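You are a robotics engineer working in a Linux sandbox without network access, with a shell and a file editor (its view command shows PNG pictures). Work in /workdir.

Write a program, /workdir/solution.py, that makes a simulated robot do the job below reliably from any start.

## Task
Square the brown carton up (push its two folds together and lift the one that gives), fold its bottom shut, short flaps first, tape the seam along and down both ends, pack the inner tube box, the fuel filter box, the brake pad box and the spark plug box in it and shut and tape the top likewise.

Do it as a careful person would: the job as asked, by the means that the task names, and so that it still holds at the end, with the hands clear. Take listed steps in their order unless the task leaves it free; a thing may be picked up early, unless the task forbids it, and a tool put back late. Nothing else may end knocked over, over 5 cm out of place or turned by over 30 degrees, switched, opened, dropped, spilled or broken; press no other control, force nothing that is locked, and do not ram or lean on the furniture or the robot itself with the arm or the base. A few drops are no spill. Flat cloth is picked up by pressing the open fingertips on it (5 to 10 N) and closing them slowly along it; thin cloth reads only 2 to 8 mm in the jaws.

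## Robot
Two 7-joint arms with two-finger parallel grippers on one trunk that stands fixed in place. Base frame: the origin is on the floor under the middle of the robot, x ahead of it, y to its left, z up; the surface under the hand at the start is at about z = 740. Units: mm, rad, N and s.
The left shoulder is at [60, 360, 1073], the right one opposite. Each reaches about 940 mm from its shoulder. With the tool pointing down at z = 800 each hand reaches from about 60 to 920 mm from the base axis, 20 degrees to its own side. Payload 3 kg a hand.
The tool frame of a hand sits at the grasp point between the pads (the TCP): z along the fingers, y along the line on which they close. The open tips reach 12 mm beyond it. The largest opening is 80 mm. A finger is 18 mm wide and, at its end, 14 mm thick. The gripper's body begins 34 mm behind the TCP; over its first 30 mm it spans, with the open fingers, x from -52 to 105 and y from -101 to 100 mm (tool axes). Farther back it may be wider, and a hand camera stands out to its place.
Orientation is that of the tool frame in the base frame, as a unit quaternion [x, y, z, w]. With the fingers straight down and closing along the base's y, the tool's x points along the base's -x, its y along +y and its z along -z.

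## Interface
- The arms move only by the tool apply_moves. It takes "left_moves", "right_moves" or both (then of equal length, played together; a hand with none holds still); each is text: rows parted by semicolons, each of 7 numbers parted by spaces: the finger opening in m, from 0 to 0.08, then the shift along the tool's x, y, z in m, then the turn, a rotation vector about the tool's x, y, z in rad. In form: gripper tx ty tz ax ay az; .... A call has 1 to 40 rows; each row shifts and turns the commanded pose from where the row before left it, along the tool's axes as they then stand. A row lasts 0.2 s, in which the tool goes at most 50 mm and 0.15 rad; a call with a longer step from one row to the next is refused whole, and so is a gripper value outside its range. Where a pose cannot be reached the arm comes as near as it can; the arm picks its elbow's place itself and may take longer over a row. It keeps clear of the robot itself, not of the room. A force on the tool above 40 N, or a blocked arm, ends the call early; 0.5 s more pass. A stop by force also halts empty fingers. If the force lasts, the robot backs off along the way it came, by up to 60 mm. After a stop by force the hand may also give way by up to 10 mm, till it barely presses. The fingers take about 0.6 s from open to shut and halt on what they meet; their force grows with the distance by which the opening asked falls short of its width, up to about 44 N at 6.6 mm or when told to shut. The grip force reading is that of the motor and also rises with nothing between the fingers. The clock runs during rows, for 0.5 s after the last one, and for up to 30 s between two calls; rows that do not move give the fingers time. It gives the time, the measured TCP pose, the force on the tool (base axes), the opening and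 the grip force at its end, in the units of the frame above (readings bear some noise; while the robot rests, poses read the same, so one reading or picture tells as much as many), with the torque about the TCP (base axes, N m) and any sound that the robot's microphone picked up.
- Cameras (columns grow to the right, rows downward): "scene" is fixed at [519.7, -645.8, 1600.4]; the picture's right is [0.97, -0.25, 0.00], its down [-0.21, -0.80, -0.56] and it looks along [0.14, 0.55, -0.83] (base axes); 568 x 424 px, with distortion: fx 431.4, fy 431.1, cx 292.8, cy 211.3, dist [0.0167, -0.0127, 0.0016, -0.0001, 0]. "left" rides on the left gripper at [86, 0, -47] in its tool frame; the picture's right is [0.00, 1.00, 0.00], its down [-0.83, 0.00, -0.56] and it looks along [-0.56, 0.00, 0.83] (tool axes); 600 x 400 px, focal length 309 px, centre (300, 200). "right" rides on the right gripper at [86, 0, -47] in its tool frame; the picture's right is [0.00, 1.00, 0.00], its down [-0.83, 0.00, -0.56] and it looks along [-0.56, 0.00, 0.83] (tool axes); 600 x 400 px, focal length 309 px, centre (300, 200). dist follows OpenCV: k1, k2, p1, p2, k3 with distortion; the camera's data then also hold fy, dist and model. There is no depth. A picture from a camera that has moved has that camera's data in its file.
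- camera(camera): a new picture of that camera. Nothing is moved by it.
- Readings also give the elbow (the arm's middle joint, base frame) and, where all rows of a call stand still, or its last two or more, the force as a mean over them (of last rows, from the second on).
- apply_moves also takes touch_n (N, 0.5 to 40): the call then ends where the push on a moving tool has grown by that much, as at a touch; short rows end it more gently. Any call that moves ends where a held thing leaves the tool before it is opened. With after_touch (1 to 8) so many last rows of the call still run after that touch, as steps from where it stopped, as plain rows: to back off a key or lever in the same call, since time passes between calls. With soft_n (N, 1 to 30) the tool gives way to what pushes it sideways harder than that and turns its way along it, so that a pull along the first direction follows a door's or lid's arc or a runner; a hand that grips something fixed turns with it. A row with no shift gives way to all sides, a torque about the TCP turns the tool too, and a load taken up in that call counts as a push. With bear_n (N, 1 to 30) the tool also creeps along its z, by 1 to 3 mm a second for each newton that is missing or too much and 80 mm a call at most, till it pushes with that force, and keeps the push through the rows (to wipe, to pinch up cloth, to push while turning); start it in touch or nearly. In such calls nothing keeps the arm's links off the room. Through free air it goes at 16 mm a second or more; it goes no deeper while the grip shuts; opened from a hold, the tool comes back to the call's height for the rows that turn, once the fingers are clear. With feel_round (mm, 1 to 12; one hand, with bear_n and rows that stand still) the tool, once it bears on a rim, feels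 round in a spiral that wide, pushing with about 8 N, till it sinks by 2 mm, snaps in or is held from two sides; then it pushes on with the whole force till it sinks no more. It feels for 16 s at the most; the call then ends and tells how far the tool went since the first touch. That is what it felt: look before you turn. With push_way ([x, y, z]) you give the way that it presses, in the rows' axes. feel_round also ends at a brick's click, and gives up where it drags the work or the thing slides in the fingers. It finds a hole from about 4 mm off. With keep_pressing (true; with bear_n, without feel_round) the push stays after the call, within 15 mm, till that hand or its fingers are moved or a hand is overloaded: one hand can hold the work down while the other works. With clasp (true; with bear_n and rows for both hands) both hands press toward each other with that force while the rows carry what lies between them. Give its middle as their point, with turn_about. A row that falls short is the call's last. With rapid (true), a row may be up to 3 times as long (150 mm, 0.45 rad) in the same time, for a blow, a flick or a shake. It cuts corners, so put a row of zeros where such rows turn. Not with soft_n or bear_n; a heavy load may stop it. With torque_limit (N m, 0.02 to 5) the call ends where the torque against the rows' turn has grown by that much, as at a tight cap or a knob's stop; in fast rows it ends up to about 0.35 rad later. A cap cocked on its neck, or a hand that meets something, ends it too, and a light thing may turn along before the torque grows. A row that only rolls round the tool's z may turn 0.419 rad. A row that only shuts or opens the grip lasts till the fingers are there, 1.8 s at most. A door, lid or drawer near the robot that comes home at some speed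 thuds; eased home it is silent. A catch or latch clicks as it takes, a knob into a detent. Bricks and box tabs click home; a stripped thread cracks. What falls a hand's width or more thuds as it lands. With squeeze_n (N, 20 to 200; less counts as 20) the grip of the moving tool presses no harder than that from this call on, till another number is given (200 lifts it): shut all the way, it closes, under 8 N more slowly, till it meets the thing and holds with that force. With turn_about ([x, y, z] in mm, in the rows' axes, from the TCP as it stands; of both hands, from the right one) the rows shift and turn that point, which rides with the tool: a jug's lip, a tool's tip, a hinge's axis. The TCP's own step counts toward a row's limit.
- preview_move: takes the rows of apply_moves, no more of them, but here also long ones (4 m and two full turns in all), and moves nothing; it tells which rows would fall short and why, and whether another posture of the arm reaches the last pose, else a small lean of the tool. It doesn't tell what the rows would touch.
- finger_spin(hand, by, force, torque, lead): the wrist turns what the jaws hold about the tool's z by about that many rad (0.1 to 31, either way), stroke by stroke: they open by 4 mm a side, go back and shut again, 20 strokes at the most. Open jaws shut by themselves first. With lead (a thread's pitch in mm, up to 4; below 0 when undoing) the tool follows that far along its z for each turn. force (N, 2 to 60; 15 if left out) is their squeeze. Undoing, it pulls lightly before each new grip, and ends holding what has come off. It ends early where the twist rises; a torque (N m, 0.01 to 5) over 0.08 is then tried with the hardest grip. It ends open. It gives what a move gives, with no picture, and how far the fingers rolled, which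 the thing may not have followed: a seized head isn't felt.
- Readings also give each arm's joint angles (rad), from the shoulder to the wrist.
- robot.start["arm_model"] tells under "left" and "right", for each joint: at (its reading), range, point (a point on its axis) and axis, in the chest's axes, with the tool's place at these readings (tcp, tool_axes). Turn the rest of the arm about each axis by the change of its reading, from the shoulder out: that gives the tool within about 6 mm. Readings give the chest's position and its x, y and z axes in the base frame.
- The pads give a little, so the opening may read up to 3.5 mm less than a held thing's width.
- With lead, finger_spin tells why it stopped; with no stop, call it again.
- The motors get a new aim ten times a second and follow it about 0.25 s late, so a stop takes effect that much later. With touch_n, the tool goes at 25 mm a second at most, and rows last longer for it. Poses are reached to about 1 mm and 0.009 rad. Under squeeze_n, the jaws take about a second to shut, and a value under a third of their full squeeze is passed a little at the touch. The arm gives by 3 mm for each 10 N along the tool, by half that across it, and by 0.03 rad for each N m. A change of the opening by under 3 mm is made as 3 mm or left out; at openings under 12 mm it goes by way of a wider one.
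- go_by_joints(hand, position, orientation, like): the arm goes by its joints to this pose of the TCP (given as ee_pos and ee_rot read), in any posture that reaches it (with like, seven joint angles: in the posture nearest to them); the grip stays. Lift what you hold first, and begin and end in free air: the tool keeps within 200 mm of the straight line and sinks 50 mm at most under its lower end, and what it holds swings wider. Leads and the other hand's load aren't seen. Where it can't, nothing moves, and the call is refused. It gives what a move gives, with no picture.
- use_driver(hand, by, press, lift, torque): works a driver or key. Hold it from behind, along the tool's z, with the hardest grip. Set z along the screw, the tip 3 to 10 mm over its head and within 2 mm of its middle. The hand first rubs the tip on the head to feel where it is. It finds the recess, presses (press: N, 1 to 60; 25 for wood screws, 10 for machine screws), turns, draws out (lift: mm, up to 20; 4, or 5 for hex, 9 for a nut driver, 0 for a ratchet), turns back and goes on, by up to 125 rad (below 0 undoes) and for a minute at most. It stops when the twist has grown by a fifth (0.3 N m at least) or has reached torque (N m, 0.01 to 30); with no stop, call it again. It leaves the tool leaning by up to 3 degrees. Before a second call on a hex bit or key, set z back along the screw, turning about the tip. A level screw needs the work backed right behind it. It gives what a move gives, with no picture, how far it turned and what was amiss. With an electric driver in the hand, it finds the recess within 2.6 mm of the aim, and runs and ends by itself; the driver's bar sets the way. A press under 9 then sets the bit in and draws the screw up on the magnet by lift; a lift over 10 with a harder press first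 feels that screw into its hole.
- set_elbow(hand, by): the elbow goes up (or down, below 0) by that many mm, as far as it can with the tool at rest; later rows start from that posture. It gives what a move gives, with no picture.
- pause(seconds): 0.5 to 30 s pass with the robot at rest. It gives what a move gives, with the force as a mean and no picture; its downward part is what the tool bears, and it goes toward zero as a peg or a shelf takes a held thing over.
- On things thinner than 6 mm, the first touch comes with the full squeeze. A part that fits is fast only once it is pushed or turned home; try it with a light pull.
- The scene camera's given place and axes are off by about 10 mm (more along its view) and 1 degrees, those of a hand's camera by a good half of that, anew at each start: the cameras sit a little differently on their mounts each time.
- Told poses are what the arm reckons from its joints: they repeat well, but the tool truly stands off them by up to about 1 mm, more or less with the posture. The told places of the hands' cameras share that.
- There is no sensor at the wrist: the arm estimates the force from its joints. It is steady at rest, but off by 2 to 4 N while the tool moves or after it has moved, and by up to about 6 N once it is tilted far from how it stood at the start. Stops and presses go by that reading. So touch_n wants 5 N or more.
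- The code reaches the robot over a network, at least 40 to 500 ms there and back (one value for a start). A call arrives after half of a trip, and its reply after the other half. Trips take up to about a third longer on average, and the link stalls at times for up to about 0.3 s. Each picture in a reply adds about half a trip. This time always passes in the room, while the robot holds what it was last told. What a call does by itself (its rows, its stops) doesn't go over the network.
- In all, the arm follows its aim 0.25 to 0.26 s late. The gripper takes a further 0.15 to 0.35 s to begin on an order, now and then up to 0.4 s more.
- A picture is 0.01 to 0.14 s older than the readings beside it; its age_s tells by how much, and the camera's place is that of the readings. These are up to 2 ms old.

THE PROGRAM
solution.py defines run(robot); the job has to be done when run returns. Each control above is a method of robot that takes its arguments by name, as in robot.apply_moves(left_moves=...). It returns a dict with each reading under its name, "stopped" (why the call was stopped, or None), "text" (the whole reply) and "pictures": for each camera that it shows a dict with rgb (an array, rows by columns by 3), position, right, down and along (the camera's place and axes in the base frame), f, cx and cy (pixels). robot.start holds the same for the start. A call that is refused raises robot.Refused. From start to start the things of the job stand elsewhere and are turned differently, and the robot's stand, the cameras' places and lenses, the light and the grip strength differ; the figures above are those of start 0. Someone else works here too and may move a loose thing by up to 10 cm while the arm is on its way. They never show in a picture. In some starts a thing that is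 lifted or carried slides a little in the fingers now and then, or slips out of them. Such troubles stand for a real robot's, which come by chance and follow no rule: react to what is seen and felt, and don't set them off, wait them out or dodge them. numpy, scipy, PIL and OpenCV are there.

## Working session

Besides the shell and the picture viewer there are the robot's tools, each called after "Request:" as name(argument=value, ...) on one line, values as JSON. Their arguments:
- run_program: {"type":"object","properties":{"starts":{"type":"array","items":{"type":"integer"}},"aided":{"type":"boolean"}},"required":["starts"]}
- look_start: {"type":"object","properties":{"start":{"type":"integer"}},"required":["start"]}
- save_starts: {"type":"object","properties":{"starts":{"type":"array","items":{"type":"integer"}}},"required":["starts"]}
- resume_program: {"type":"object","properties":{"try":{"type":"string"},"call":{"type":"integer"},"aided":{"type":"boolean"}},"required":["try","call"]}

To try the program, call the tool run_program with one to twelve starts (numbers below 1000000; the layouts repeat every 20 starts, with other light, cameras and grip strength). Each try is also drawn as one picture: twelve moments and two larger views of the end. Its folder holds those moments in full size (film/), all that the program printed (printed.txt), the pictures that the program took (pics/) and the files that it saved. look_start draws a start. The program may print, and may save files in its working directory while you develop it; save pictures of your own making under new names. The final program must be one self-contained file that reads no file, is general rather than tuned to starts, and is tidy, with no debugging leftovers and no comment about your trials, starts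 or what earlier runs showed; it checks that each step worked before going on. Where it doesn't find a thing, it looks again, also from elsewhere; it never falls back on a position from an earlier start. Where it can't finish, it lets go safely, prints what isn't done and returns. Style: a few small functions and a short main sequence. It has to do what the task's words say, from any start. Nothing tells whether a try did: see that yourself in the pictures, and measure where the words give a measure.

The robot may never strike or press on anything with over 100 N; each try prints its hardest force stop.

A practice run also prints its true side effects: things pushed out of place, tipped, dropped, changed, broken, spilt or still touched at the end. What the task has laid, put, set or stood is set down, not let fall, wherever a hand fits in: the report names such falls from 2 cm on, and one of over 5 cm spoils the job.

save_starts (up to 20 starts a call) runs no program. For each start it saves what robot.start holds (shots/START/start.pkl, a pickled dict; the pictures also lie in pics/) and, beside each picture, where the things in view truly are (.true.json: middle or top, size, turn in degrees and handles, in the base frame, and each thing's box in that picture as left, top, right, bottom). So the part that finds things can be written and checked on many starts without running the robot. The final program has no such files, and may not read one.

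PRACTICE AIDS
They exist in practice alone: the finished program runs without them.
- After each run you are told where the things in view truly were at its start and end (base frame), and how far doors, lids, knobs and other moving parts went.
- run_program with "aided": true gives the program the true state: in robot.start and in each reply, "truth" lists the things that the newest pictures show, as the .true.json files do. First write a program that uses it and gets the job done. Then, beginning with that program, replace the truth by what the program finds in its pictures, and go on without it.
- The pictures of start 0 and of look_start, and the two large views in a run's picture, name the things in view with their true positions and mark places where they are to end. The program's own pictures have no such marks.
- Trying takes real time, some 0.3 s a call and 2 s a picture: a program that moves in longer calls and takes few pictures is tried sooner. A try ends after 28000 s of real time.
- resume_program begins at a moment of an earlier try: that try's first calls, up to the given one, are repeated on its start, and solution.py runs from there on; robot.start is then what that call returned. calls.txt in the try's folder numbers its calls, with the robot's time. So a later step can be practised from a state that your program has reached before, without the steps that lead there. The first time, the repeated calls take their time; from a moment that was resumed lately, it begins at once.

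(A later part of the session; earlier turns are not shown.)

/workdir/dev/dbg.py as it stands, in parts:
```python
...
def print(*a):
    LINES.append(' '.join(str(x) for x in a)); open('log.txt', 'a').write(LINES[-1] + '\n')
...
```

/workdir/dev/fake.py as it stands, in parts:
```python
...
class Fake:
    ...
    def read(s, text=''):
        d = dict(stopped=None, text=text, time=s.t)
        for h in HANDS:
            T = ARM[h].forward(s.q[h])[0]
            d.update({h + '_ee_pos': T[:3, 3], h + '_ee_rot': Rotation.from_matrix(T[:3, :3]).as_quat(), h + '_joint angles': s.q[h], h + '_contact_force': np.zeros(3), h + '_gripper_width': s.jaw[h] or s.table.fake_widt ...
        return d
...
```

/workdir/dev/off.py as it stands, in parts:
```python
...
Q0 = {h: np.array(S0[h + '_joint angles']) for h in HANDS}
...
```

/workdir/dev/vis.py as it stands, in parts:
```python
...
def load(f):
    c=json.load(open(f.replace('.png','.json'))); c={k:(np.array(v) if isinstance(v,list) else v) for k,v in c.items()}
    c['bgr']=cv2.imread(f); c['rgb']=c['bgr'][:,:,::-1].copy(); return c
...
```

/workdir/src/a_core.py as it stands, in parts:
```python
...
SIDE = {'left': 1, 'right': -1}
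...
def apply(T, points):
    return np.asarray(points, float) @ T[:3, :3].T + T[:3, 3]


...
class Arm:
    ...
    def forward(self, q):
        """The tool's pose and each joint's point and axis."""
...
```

```bash
cd /workdir && grep -n -E "#(7[5-9]|8[0-5]|23[0-9]|24[0-4]) |Taping|Not done" runs/085_start102/log.txt | cut -c1-260; echo ----; grep -n -E "#(29[0-9]|30[0-9]) |Not done" runs/085_start111/log.txt | cut -c1-260; ls runs/086_start102 runs/086_start102/*/ | head -40
```

```text
11:  #78 t=170 see carton True 0.92 was [ 515.9 -220.4   25.3] is [ 523.9 -209.2   29.1] true [ 523. -214. -153.] bbf=90 btf=2 fbf=90 lbf=90 lw=87 rbf=90
13:   #79 t=176 the right forearm leant on something, up to 24 N / stops so far: 1 / stopped in row 20 (right hand): the arm was blocked; the commanded pose is now the measured one
14:Taping the bottom: stopped in row 20 (right hand): the arm was blocked; the commanded pose is now the measured one.
15:   #80 t=178 the right forearm leant on something, up to 7 N / stops so far: 1
16:   #81 t=179 stops so far: 1
17:   #82 t=181 stops so far: 1
18:   #83 t=184 stops so far: 1
19:   #84 t=186 stops so far: 1
157:   #230 t=475 stops so far: 1
158:   #231 t=477 stops so far: 1
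159:   #232 t=479 stops so far: 1
160:   #233 t=481 stops so far: 1
161:   #234 t=484 stops so far: 1
162:   #235 t=485 stops so far: 1
163:   #236 t=488 stops so far: 1
164:   #237 t=490 stops so far: 1
165:   #238 t=492 stops so far: 1
166:  #239 t=492 see inner True 0.91 was [ 512.2 -243.6   19.3] is [ 515.9 -248.9   17.1] true [ 514. -250.   17.   29.    0.] 
168:   #240 t=498 left hand out of reach, approached as far as the arm can: row 16 (row 16: the arm would meet the robot's body; short by 34.0 mm and 0.0 rad) / stops so far: 1
169:Not done: a pose is out of reach.
170:   #241 t=500 stops so far: 1
171:   #242 t=501 stops so far: 1
172:   #243 t=502 stops so far: 1
173:   #244 t=503 stops so far: 1
----
69:  #293 t=550 see carton True 0.96 was [ 475.1 -257.7   15.7] is [ 477.5 -258.4   17.7   -1.6   66.9  -67.1  -53.4] true [ 477.  -256.5   17. ] bbf=90 btf=-56 fbf=90 ftf=-69 ltf=58 lw=88 rbf=90 rtf=60
71:   #302 t=566 left hand out of reach, approached as far as the arm can: row 1 (row 1: the arm would meet the other arm; short by 16.0 mm and 0.0 rad)
72:Not done: a pose is out of reach.
73:   #304 t=568 left hand out of reach, approached as far as the arm can: row 1 (row 1: the arm would meet the other arm; short by 33.0 mm and 0.0 rad)
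runs/086_start102:
calls.txt
film
film.png
pics
printed.txt
solution.py

runs/086_start102/film/:
00_0s.png
01_20s.png
02_37s.png
03_48s.png
04_61s.png
05_78s.png
06_101s.png
07_116s.png
08_131s.png
09_148s.png
10_168s.png
11_176s.png

runs/086_start102/pics/:
102_scene.json
102_scene.png
```

View /workdir/runs/086_start102/film/11_176s.png

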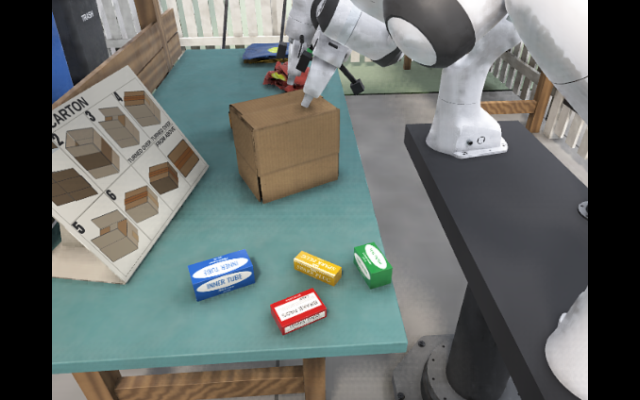

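```bash
cd /workdir && cp runs/086_start102/pics/102_scene.png v/a.png; python3 -c "
from PIL import Image
im=Image.open('/workdir/v/a.png'); im.resize((im.width*2,im.height*2)).save('/workdir/v/a.png')"
```

```text
(no output)
```

View /workdir/v/a.png

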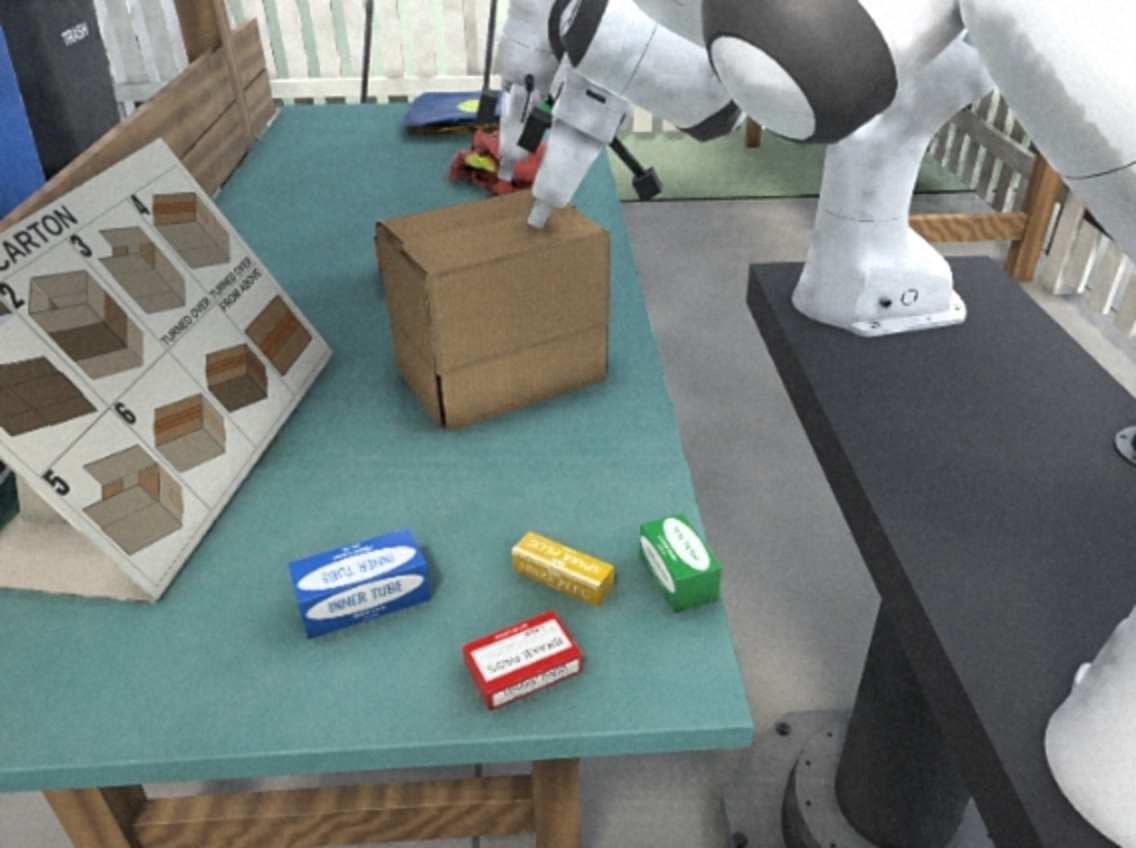

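Request:
resume_program(try="085_start102", call=240)

```text
start 102: the program ran to its end; ended at 494 s after 1 calls; force stops 1, the hardest at 40 N; side effects: inner tube box was let fall 3 cm into its place; picture: runs/087_start102/film.png
truly, at the start (base frame, mm): brown carton middle [527.0, -66.0, 742.0], turned -93.0 degrees; inner tube box middle [639.0, 152.0, 762.0], turned 21.0 degrees; brown carton inside top [478.0, -63.0, 818.0], turned -93.0 degrees; fuel filter box middle [365.0, 144.0, 760.0], turned 107.0 degrees; brake pad box middle [503.0, 235.0, 751.0], turned 24.0 degrees; spark plug box middle [467.0, 138.0, 753.0], turned -35.0 degrees; brown carton back wall middle [518.0, -216.0, 751.0], turned to 178.0 degrees (shut 90.0, open 0.0); brown carton back top flap middle [612.0, -221.0, 751.0], turned to 0.0 degrees (shut 90.0, open 0.0); brown carton back bottom flap middle [424.0, -210.0, 751.0], turned to 0.0 degrees (shut 90.0, open 0.0); brown carton front top flap middle [621.0, -72.0, 742.0], turned to 0.0 degrees (shut 90.0, open 0.0); brown carton left wall middle [529.0, -36.0, 748.0], turned to 2.0 degrees (shut 90.0, open 0.0); brown carton left top flap middle [619.0, -41.0, 748.0], turned to 0.0 degrees (shut 90.0, open 0.0); brown carton front bottom flap middle [433.0, -60.0, 742.0], turned to 0.0 degrees (shut 90.0, open 0.0); brown carton left bottom flap middle [439.0, -30.0, 748.0], turned to 0.0 degrees (shut 90.0, open 0.0); blue tape gun middle [554.0, -452.0, 769.0], turned 0.0 degrees; leaflet middle [869.0, -82.0, 873.0], turned -101.0 degrees
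truly, at the end (base frame, mm): brown carton middle [482.0, -151.0, 797.0], turned 20.0 degrees; fuel filter box middle [365.0, 144.0, 760.0], turned 107.0 degrees; brake pad box middle [503.0, 235.0, 751.0], turned 24.0 degrees; spark plug box middle [467.0, 138.0, 753.0], turned -35.0 degrees; brown carton back top flap middle [551.0, -323.0, 874.0], turned to -56.3 degrees (shut 90.0, open 0.0); blue tape gun middle [553.0, -455.0, 769.0], turned 0.0 degrees; brown carton back wall middle [540.0, -293.0, 797.0], turned to 92.5 degrees (shut 90.0, open 0.0); brown carton left top flap middle [410.0, -259.0, 887.0], turned to 0.3 degrees (shut 90.0, open 0.0); brown carton right top flap middle [611.0, -186.0, 887.0], turned to 0.0 degrees (shut 90.0, open 0.0); brown carton front top flap middle [471.0, -121.0, 875.0], turned to -55.5 degrees (shut 90.0, open 0.0); brown carton back bottom flap middle [527.0, -257.0, 742.0], turned to 90.1 degrees (shut 90.0, open 0.0); brown carton right wall middle [611.0, -186.0, 797.0], turned to 87.5 degrees (shut 90.0, open 0.0); brown carton left wall middle [410.0, -259.0, 797.0], turned to 87.5 degrees (shut 90.0, open 0.0); brown carton right bottom flap middle [576.0, -200.0, 746.0], turned to 89.8 degrees (shut 90.0, open 0.0); brown carton left bottom flap middle [446.0, -244.0, 746.0], turned to 89.8 degrees (shut 90.0, open 0.0); brown carton front bottom flap middle [495.0, -187.0, 742.0], turned to 90.1 degrees (shut 90.0, open 0.0)
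truly, parts that move: brown carton back wall turns from 90 (shut) to 0 (open) degrees: 178 at the start, 92.3 to 178 on the way, 92.5 at the end; brown carton back top flap turns from 90 (shut) to 0 (open) degrees: 0 at the start, -85 to 2.1 on the way, -56.3 at the end; brown carton back bottom flap turns from 90 (shut) to 0 (open) degrees: 0 at the start, 0 to 90.3 on the way, 90.1 at the end; brown carton front top flap turns from 90 (shut) to 0 (open) degrees: 0 at the start, -55.7 to 2.6 on the way, -55.5 at the end; brown carton left wall turns from 90 (shut) to 0 (open) degrees: 2 at the start, 2 to 87.7 on the way, 87.5 at the end; brown carton left top flap turns from 90 (shut) to 0 (open) degrees: 0 at the start, 0 to 0.3 on the way, 0.3 at the end; brown carton front bottom flap turns from 90 (shut) to 0 (open) degrees: 0 at the start, 0 to 90.3 on the way, 90.1 at the end; brown carton left bottom flap turns from 90 (shut) to 0 (open) degrees: 0 at the start, 0 to 90 on the way, 89.8 at the end
left [np.float64(1.262), np.float64(-0.906), np.float64(-1.285), np.float64(3.032), np.float64(-0.911), np.float64(0.351), np.float64(-3.562)] tcp [356.3 174.6 960.6] z [ 1. -6. -8.] x [ 2. -8.  6.] elbow [  64.3  607.3 1286.4] wrist [ 273.4  343.5 1084. ] ease 0.00
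right [np.float64(-0.555), np.float64(0.11), np.float64(0.325), np.float64(2.028), np.float64(0.187), np.float64(1.152), np.float64(-2.236)] tcp [ 595.7 -455.6 1030.1] z [ -1.   2. -10.] x [ 3. -9. -2.] elbow [ 169.6 -396.9 1378.6] wrist [ 529.8 -477.1 1244. ] ease 1.01
```

Request:
resume_program(try="085_start111", call=302)

```text
start 111: the program ran to its end; ended at 569 s after 1 calls; force stops 0; side effects: pc carton left top is still touched; pc carton back top is still touched; pc carton right top is still touched; inner tube box was let fall 2 cm into its place; spark plug box was let fall 3 cm into its place; picture: runs/088_start111/film.png
truly, at the start (base frame, mm): brown carton middle [638.0, -264.0, 742.0], turned -91.0 degrees; inner tube box middle [611.0, -56.0, 762.0], turned -63.0 degrees; brown carton inside top [588.0, -263.0, 818.0], turned -91.0 degrees; fuel filter box middle [752.0, -12.0, 760.0], turned -83.0 degrees; brake pad box middle [481.0, 16.0, 751.0], turned 33.0 degrees; spark plug box middle [504.0, -85.0, 753.0], turned -136.0 degrees; brown carton back bottom flap middle [542.0, -413.0, 751.0], turned to 0.0 degrees (shut 90.0, open 0.0); brown carton right bottom flap middle [546.0, -443.0, 744.0], turned to -0.0 degrees (shut 90.0, open 0.0); brown carton back wall middle [636.0, -414.0, 751.0], turned to 178.0 degrees (shut 90.0, open 0.0); brown carton front bottom flap middle [544.0, -263.0, 742.0], turned to 0.0 degrees (shut 90.0, open 0.0); brown carton right wall middle [636.0, -444.0, 744.0], turned to 2.0 degrees (shut 90.0, open 0.0); brown carton left bottom flap middle [548.0, -233.0, 748.0], turned to 0.0 degrees (shut 90.0, open 0.0); brown carton left wall middle [638.0, -234.0, 748.0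], turned to 2.0 degrees (shut 90.0, open 0.0); brown carton back top flap middle [730.0, -415.0, 751.0], turned to 0.0 degrees (shut 90.0, open 0.0); blue tape gun middle [658.0, -611.0, 769.0], turned 22.0 degrees; brown carton front top flap middle [731.0, -265.0, 742.0], turned to 0.0 degrees (shut 90.0, open 0.0)
truly, at the end (base frame, mm): brown carton middle [445.0, -135.0, 797.0], turned 20.0 degrees; inner tube box middle [477.0, -241.0, 769.0], turned 20.0 degrees; fuel filter box middle [446.0, -181.0, 766.0], turned 12.0 degrees; spark plug box middle [477.0, -164.0, 797.0], turned 25.0 degrees; brown carton back top flap middle [496.0, -271.0, 890.0], turned to 13.2 degrees (shut 90.0, open 0.0); brown carton left top flap middle [407.0, -231.0, 857.0], turned to 77.5 degrees (shut 90.0, open 0.0); brown carton back wall middle [499.0, -279.0, 797.0], turned to 90.2 degrees (shut 90.0, open 0.0); brown carton front top flap middle [433.0, -102.0, 867.0], turned to -69.0 degrees (shut 90.0, open 0.0); brown carton left wall middle [372.0, -244.0, 797.0], turned to 89.8 degrees (shut 90.0, open 0.0); brown carton back bottom flap middle [485.0, -243.0, 742.0], turned to 90.0 degrees (shut 90.0, open 0.0); brown carton right wall middle [572.0, -170.0, 797.0], turned to 89.8 degrees (shut 90.0, open 0.0); brown carton front bottom flap middle [458.0, -171.0, 742.0], turned to 90.0 degrees (shut 90.0, open 0.0); brown carton left bottom flap middle [407.0, -231.0, 745.0], turned to 89.7 degrees (shut 90.0, open 0.0); blue tape gun middle [659.0, -613.0, 769.0], turned 22.0 degrees; leaflet middle [978.0, -231.0, 873.0], turned -91.0 degrees
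truly, parts that move: brown carton back bottom flap turns from 90 (shut) to 0 (open) degrees: 0 at the start, -55.3 to 90.2 on the way, 90 at the end; brown carton right bottom flap turns from 90 (shut) to 0 (open) degrees: -0 at the start, -0 to 90 on the way, 89.7 at the end; brown carton back wall turns from 90 (shut) to 0 (open) degrees: 178 at the start, 57.5 to 178 on the way, 90.2 at the end; brown carton front bottom flap turns from 90 (shut) to 0 (open) degrees: 0 at the start, -55 to 90.3 on the way, 90 at the end; brown carton right wall turns from 90 (shut) to 0 (open) degrees: 2 at the start, 2 to 122.5 on the way, 89.8 at the end; brown carton left bottom flap turns from 90 (shut) to 0 (open) degrees: 0 at the start, 0 to 90 on the way, 89.7 at the end; brown carton left wall turns from 90 (shut) to 0 (open) degrees: 2 at the start, 2 to 122.5 on the way, 89.8 at the end; brown carton back top flap turns from 90 (shut) to 0 (open) degrees: 0 at the start, -88 to 13.2 on the way, 13.2 at the end
left [np.float64(0.368), np.float64(0.859), np.float64(0.756), np.float64(1.543), np.float64(-0.663), np.float64(1.012), np.float64(0.051)] tcp [ 463.1 -212.3  877.2] z [  0.   0. -10.] x [-3. 10.  0.] elbow [ 299.6  207.  1233.8] wrist [ 440.5 -127.8 1084.5] ease 0.59
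right [np.float64(-1.969), np.float64(-0.552), np.float64(1.95), np.float64(2.286), np.float64(1.115), np.float64(1.222), np.float64(-2.628)] tcp [ 533.5 -279.4  880.5] z [-2.  5. -9.] x [ 3. -8. -5.] elbow [ 205.1 -213.  1325.9] wrist [ 503.2 -328.6 1097.8] ease 0.61
wf-3 hh17
```

```bash
cd /workdir
cat > dev/v8.py <<'E'
exec(open('/workdir/dev/off.py').read())
import json
def balls(arm, q):
    T, P, A = arm.forward(q); back = arm.side * A[4]
    out = [(P[3] + s * 45 * A[3], 60) for s in (1, -1)] + [(P[5] + back * d, 60) for d in (300, 240)] + [(P[5] + back * d + 75 * A[5], 40) for d in (170, 110, 50)] + [(P[5] + d * A[5], 52) for d in (0, 75)]
    out += [(apply(T, (0, 0, z)), 48) for z in (-230, -180, -130)]
    return out
ims = []
for f, Q in (('runs/088_start111/pics/', dict(left=[0.368, .859, .756, 1.543, -.663, 1.012, .051], right=[-1.969, -.552, 1.95, 2.286, 1.115, 1.222, -2.628])), ('runs/086_start102/pics/', dict(left=[.302, .836, .96, 1.609, -1.257, 1.042, 1.541], right=[-2.154, .063, 1.906, 2.691, .108, .192, -.354])), ('start0/pics/', Q0)):
    p = sorted(glob.glob(f + '*scene.png'))[-1]; J = json.load(open(p[:-4] + '.json')); im = cv2.resize(cv2.imread(p), None, fx=1.3, fy=1.3)
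    R = np.array([J[k] for k in ('right', 'down', 'along')])
    for h, col in (('left', (0, 0, 255)), ('right', (255, 0, 0))):
        for c, r in balls(ARM[h], np.array(Q[h])):
            v = R @ (c - J['position']); cv2.circle(im, (int(1.3 * (J['cx'] + J['f'] * v[0] / v[2])), int(1.3 * (J['cy'] + J['f'] * v[1] / v[2]))), int(1.3 * J['f'] * r / np.linalg.norm(v)), col, 1)
    ims.append(im)
    L, Rr = balls(ARM['left'], np.array(Q['left'])), balls(ARM['right'], np.array(Q['right']))
    print(sorted((round(np.linalg.norm(a - b) - ra - rb), i, j) for i, (a, ra) in enumerate(L) for j, (b, rb) in enumerate(Rr))[:3])
cv2.imwrite('v/a.png', np.vstack([np.hstack(ims[:2]), np.hstack([ims[2], 0 * ims[2]])]))
E
python3 dev/v8.py
```

```text
[(2, 9, 6), (6, 9, 5), (14, 9, 8)]
[(36, 10, 8), (37, 11, 8), (49, 9, 6)]
[(322, 7, 8), (337, 10, 8), (338, 11, 8)]
```

View /workdir/v/a.png

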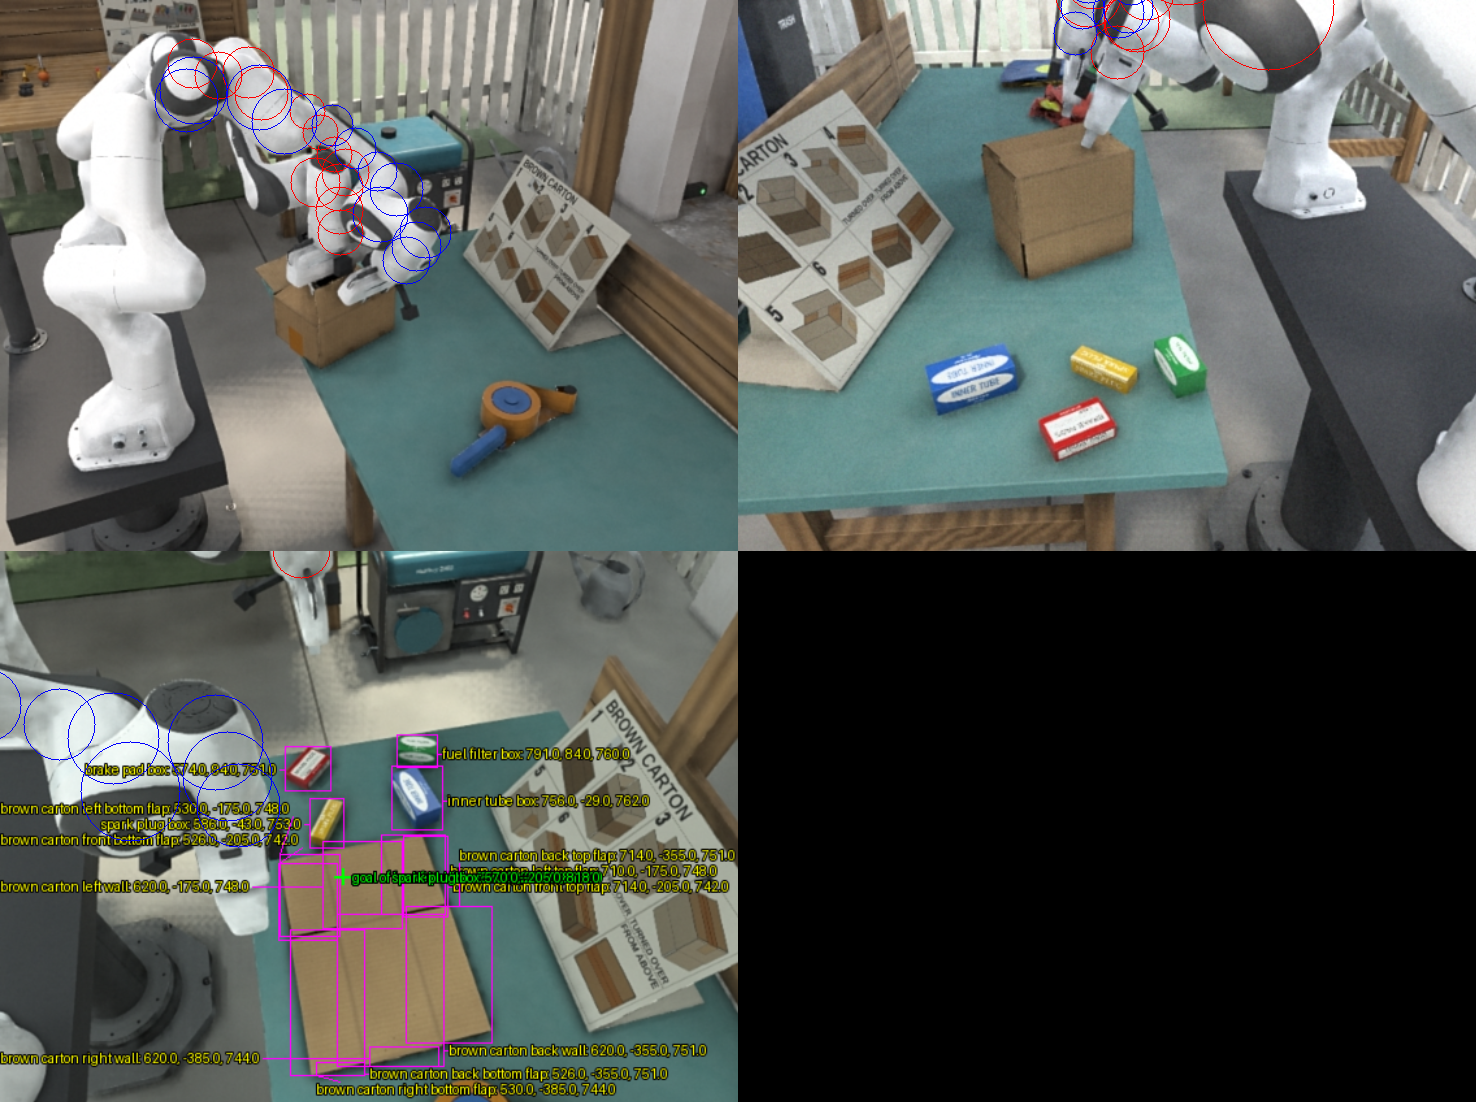

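```bash
cd /workdir && sed -i 's/+ 75 \* A\[5\], 40)/- arm.side * 75 * A[5], 40)/; s/(P\[5\] + d \* A\[5\], 52)/(P[5] - arm.side * d * A[5], 52)/' dev/v8.py && python3 dev/v8.py && cat dev/t5.py dev/t13.py dev/t11.py
```

```text
[(2, 9, 6), (6, 9, 5), (14, 9, 8)]
[(36, 10, 8), (37, 11, 8), (49, 9, 6)]
[(248, 8, 8), (265, 6, 8), (277, 8, 9)]
exec(open('/workdir/dev/t4.py').read())
T = tables()
for WORK_YAW in (20, 26, 32):
    P = work_points(); out = []
    for n, t in sorted(T.items()):
        s = plan_spot(t); out.append('%d:(%d,%d)%d' % (n, s[0, 3], s[1, 3], t.room()(apply(s, P))))
    print(WORK_YAW, ' '.join(out))
__name__ = 'x'; exec(open('/workdir/dev/off.py').read())
import sys
def flip_ease(name, here, there):
    near = flip_poses(name, here, there, 0, 0, -6)
    wide = {h: here @ shift(y=SIDE[h] * 22) @ inv(here) @ T for h, T in near.items()}
    P = together([lifted(wide, 100), wide] + flip_way(name, here, there))
    return [best(h, [ARM[h].above(P[h][0], 300)] + P[h], 14)[0] for h in HANDS]
for sp in ((550, -201), (500, -241), (590, -164)):
    spot = place(*sp, 20)
    for f in ((130.5, 108.5, (-30, 20), -58, 0), (130.5, 108.5, (-30, 20), -45, 0), (130.5, 108.5, (-30, 20), -70, 0), (130.5, 108.5, (-10, 20), -58, 0), (130.5, 108.5, (-30, 20), -58, 10)):
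        FLIPS['tip'] = f
        print(sp, f[2:], ' | '.join('%d: %.2f %.2f' % (yaw, *flip_ease('tip', place(sp[0] + 7, sp[1] + 13, yaw), level(spot))) for yaw in (20, 26, 32, 38)))
exec(open('/workdir/dev/fake.py').read())
T = TABLES
for n, t in sorted(T.items()):
    robot, rig = fake(t); t.spot = plan_spot(t); t.carton.become(open_shape('top'), t.spot @ shift(3, 0), 2, 0, -55, -55); out = []
    for box, ways in zip(t.boxes, ((1, 0), (2, 1, 0), (0,), (0,))):
        room = t.room(box); res = []
        for w in ways:
            best_ = (-99, 0, 0)
            for end in (0, 180):
                take = box.frame @ turn(Z, end) @ box_grip(box, *BOX_GRIPS[w]); r = room(apply(take, hand_points(box.size[1] + 18)))
                e = best('left', [ARM['left'].above(take, 280), take], 8)[0]
                best_ = max(best_, (min(r / 25, e), r, e))
            res.append('%d/%.1f' % best_[1:] + ('!' if best_[1] < 4 or best_[2] < 0.05 else ''))
        out.append(' '.join(res)); t.loose.remove(box)
    print(n, t.spot[:2, 3].astype(int), ' | '.join(out))
```

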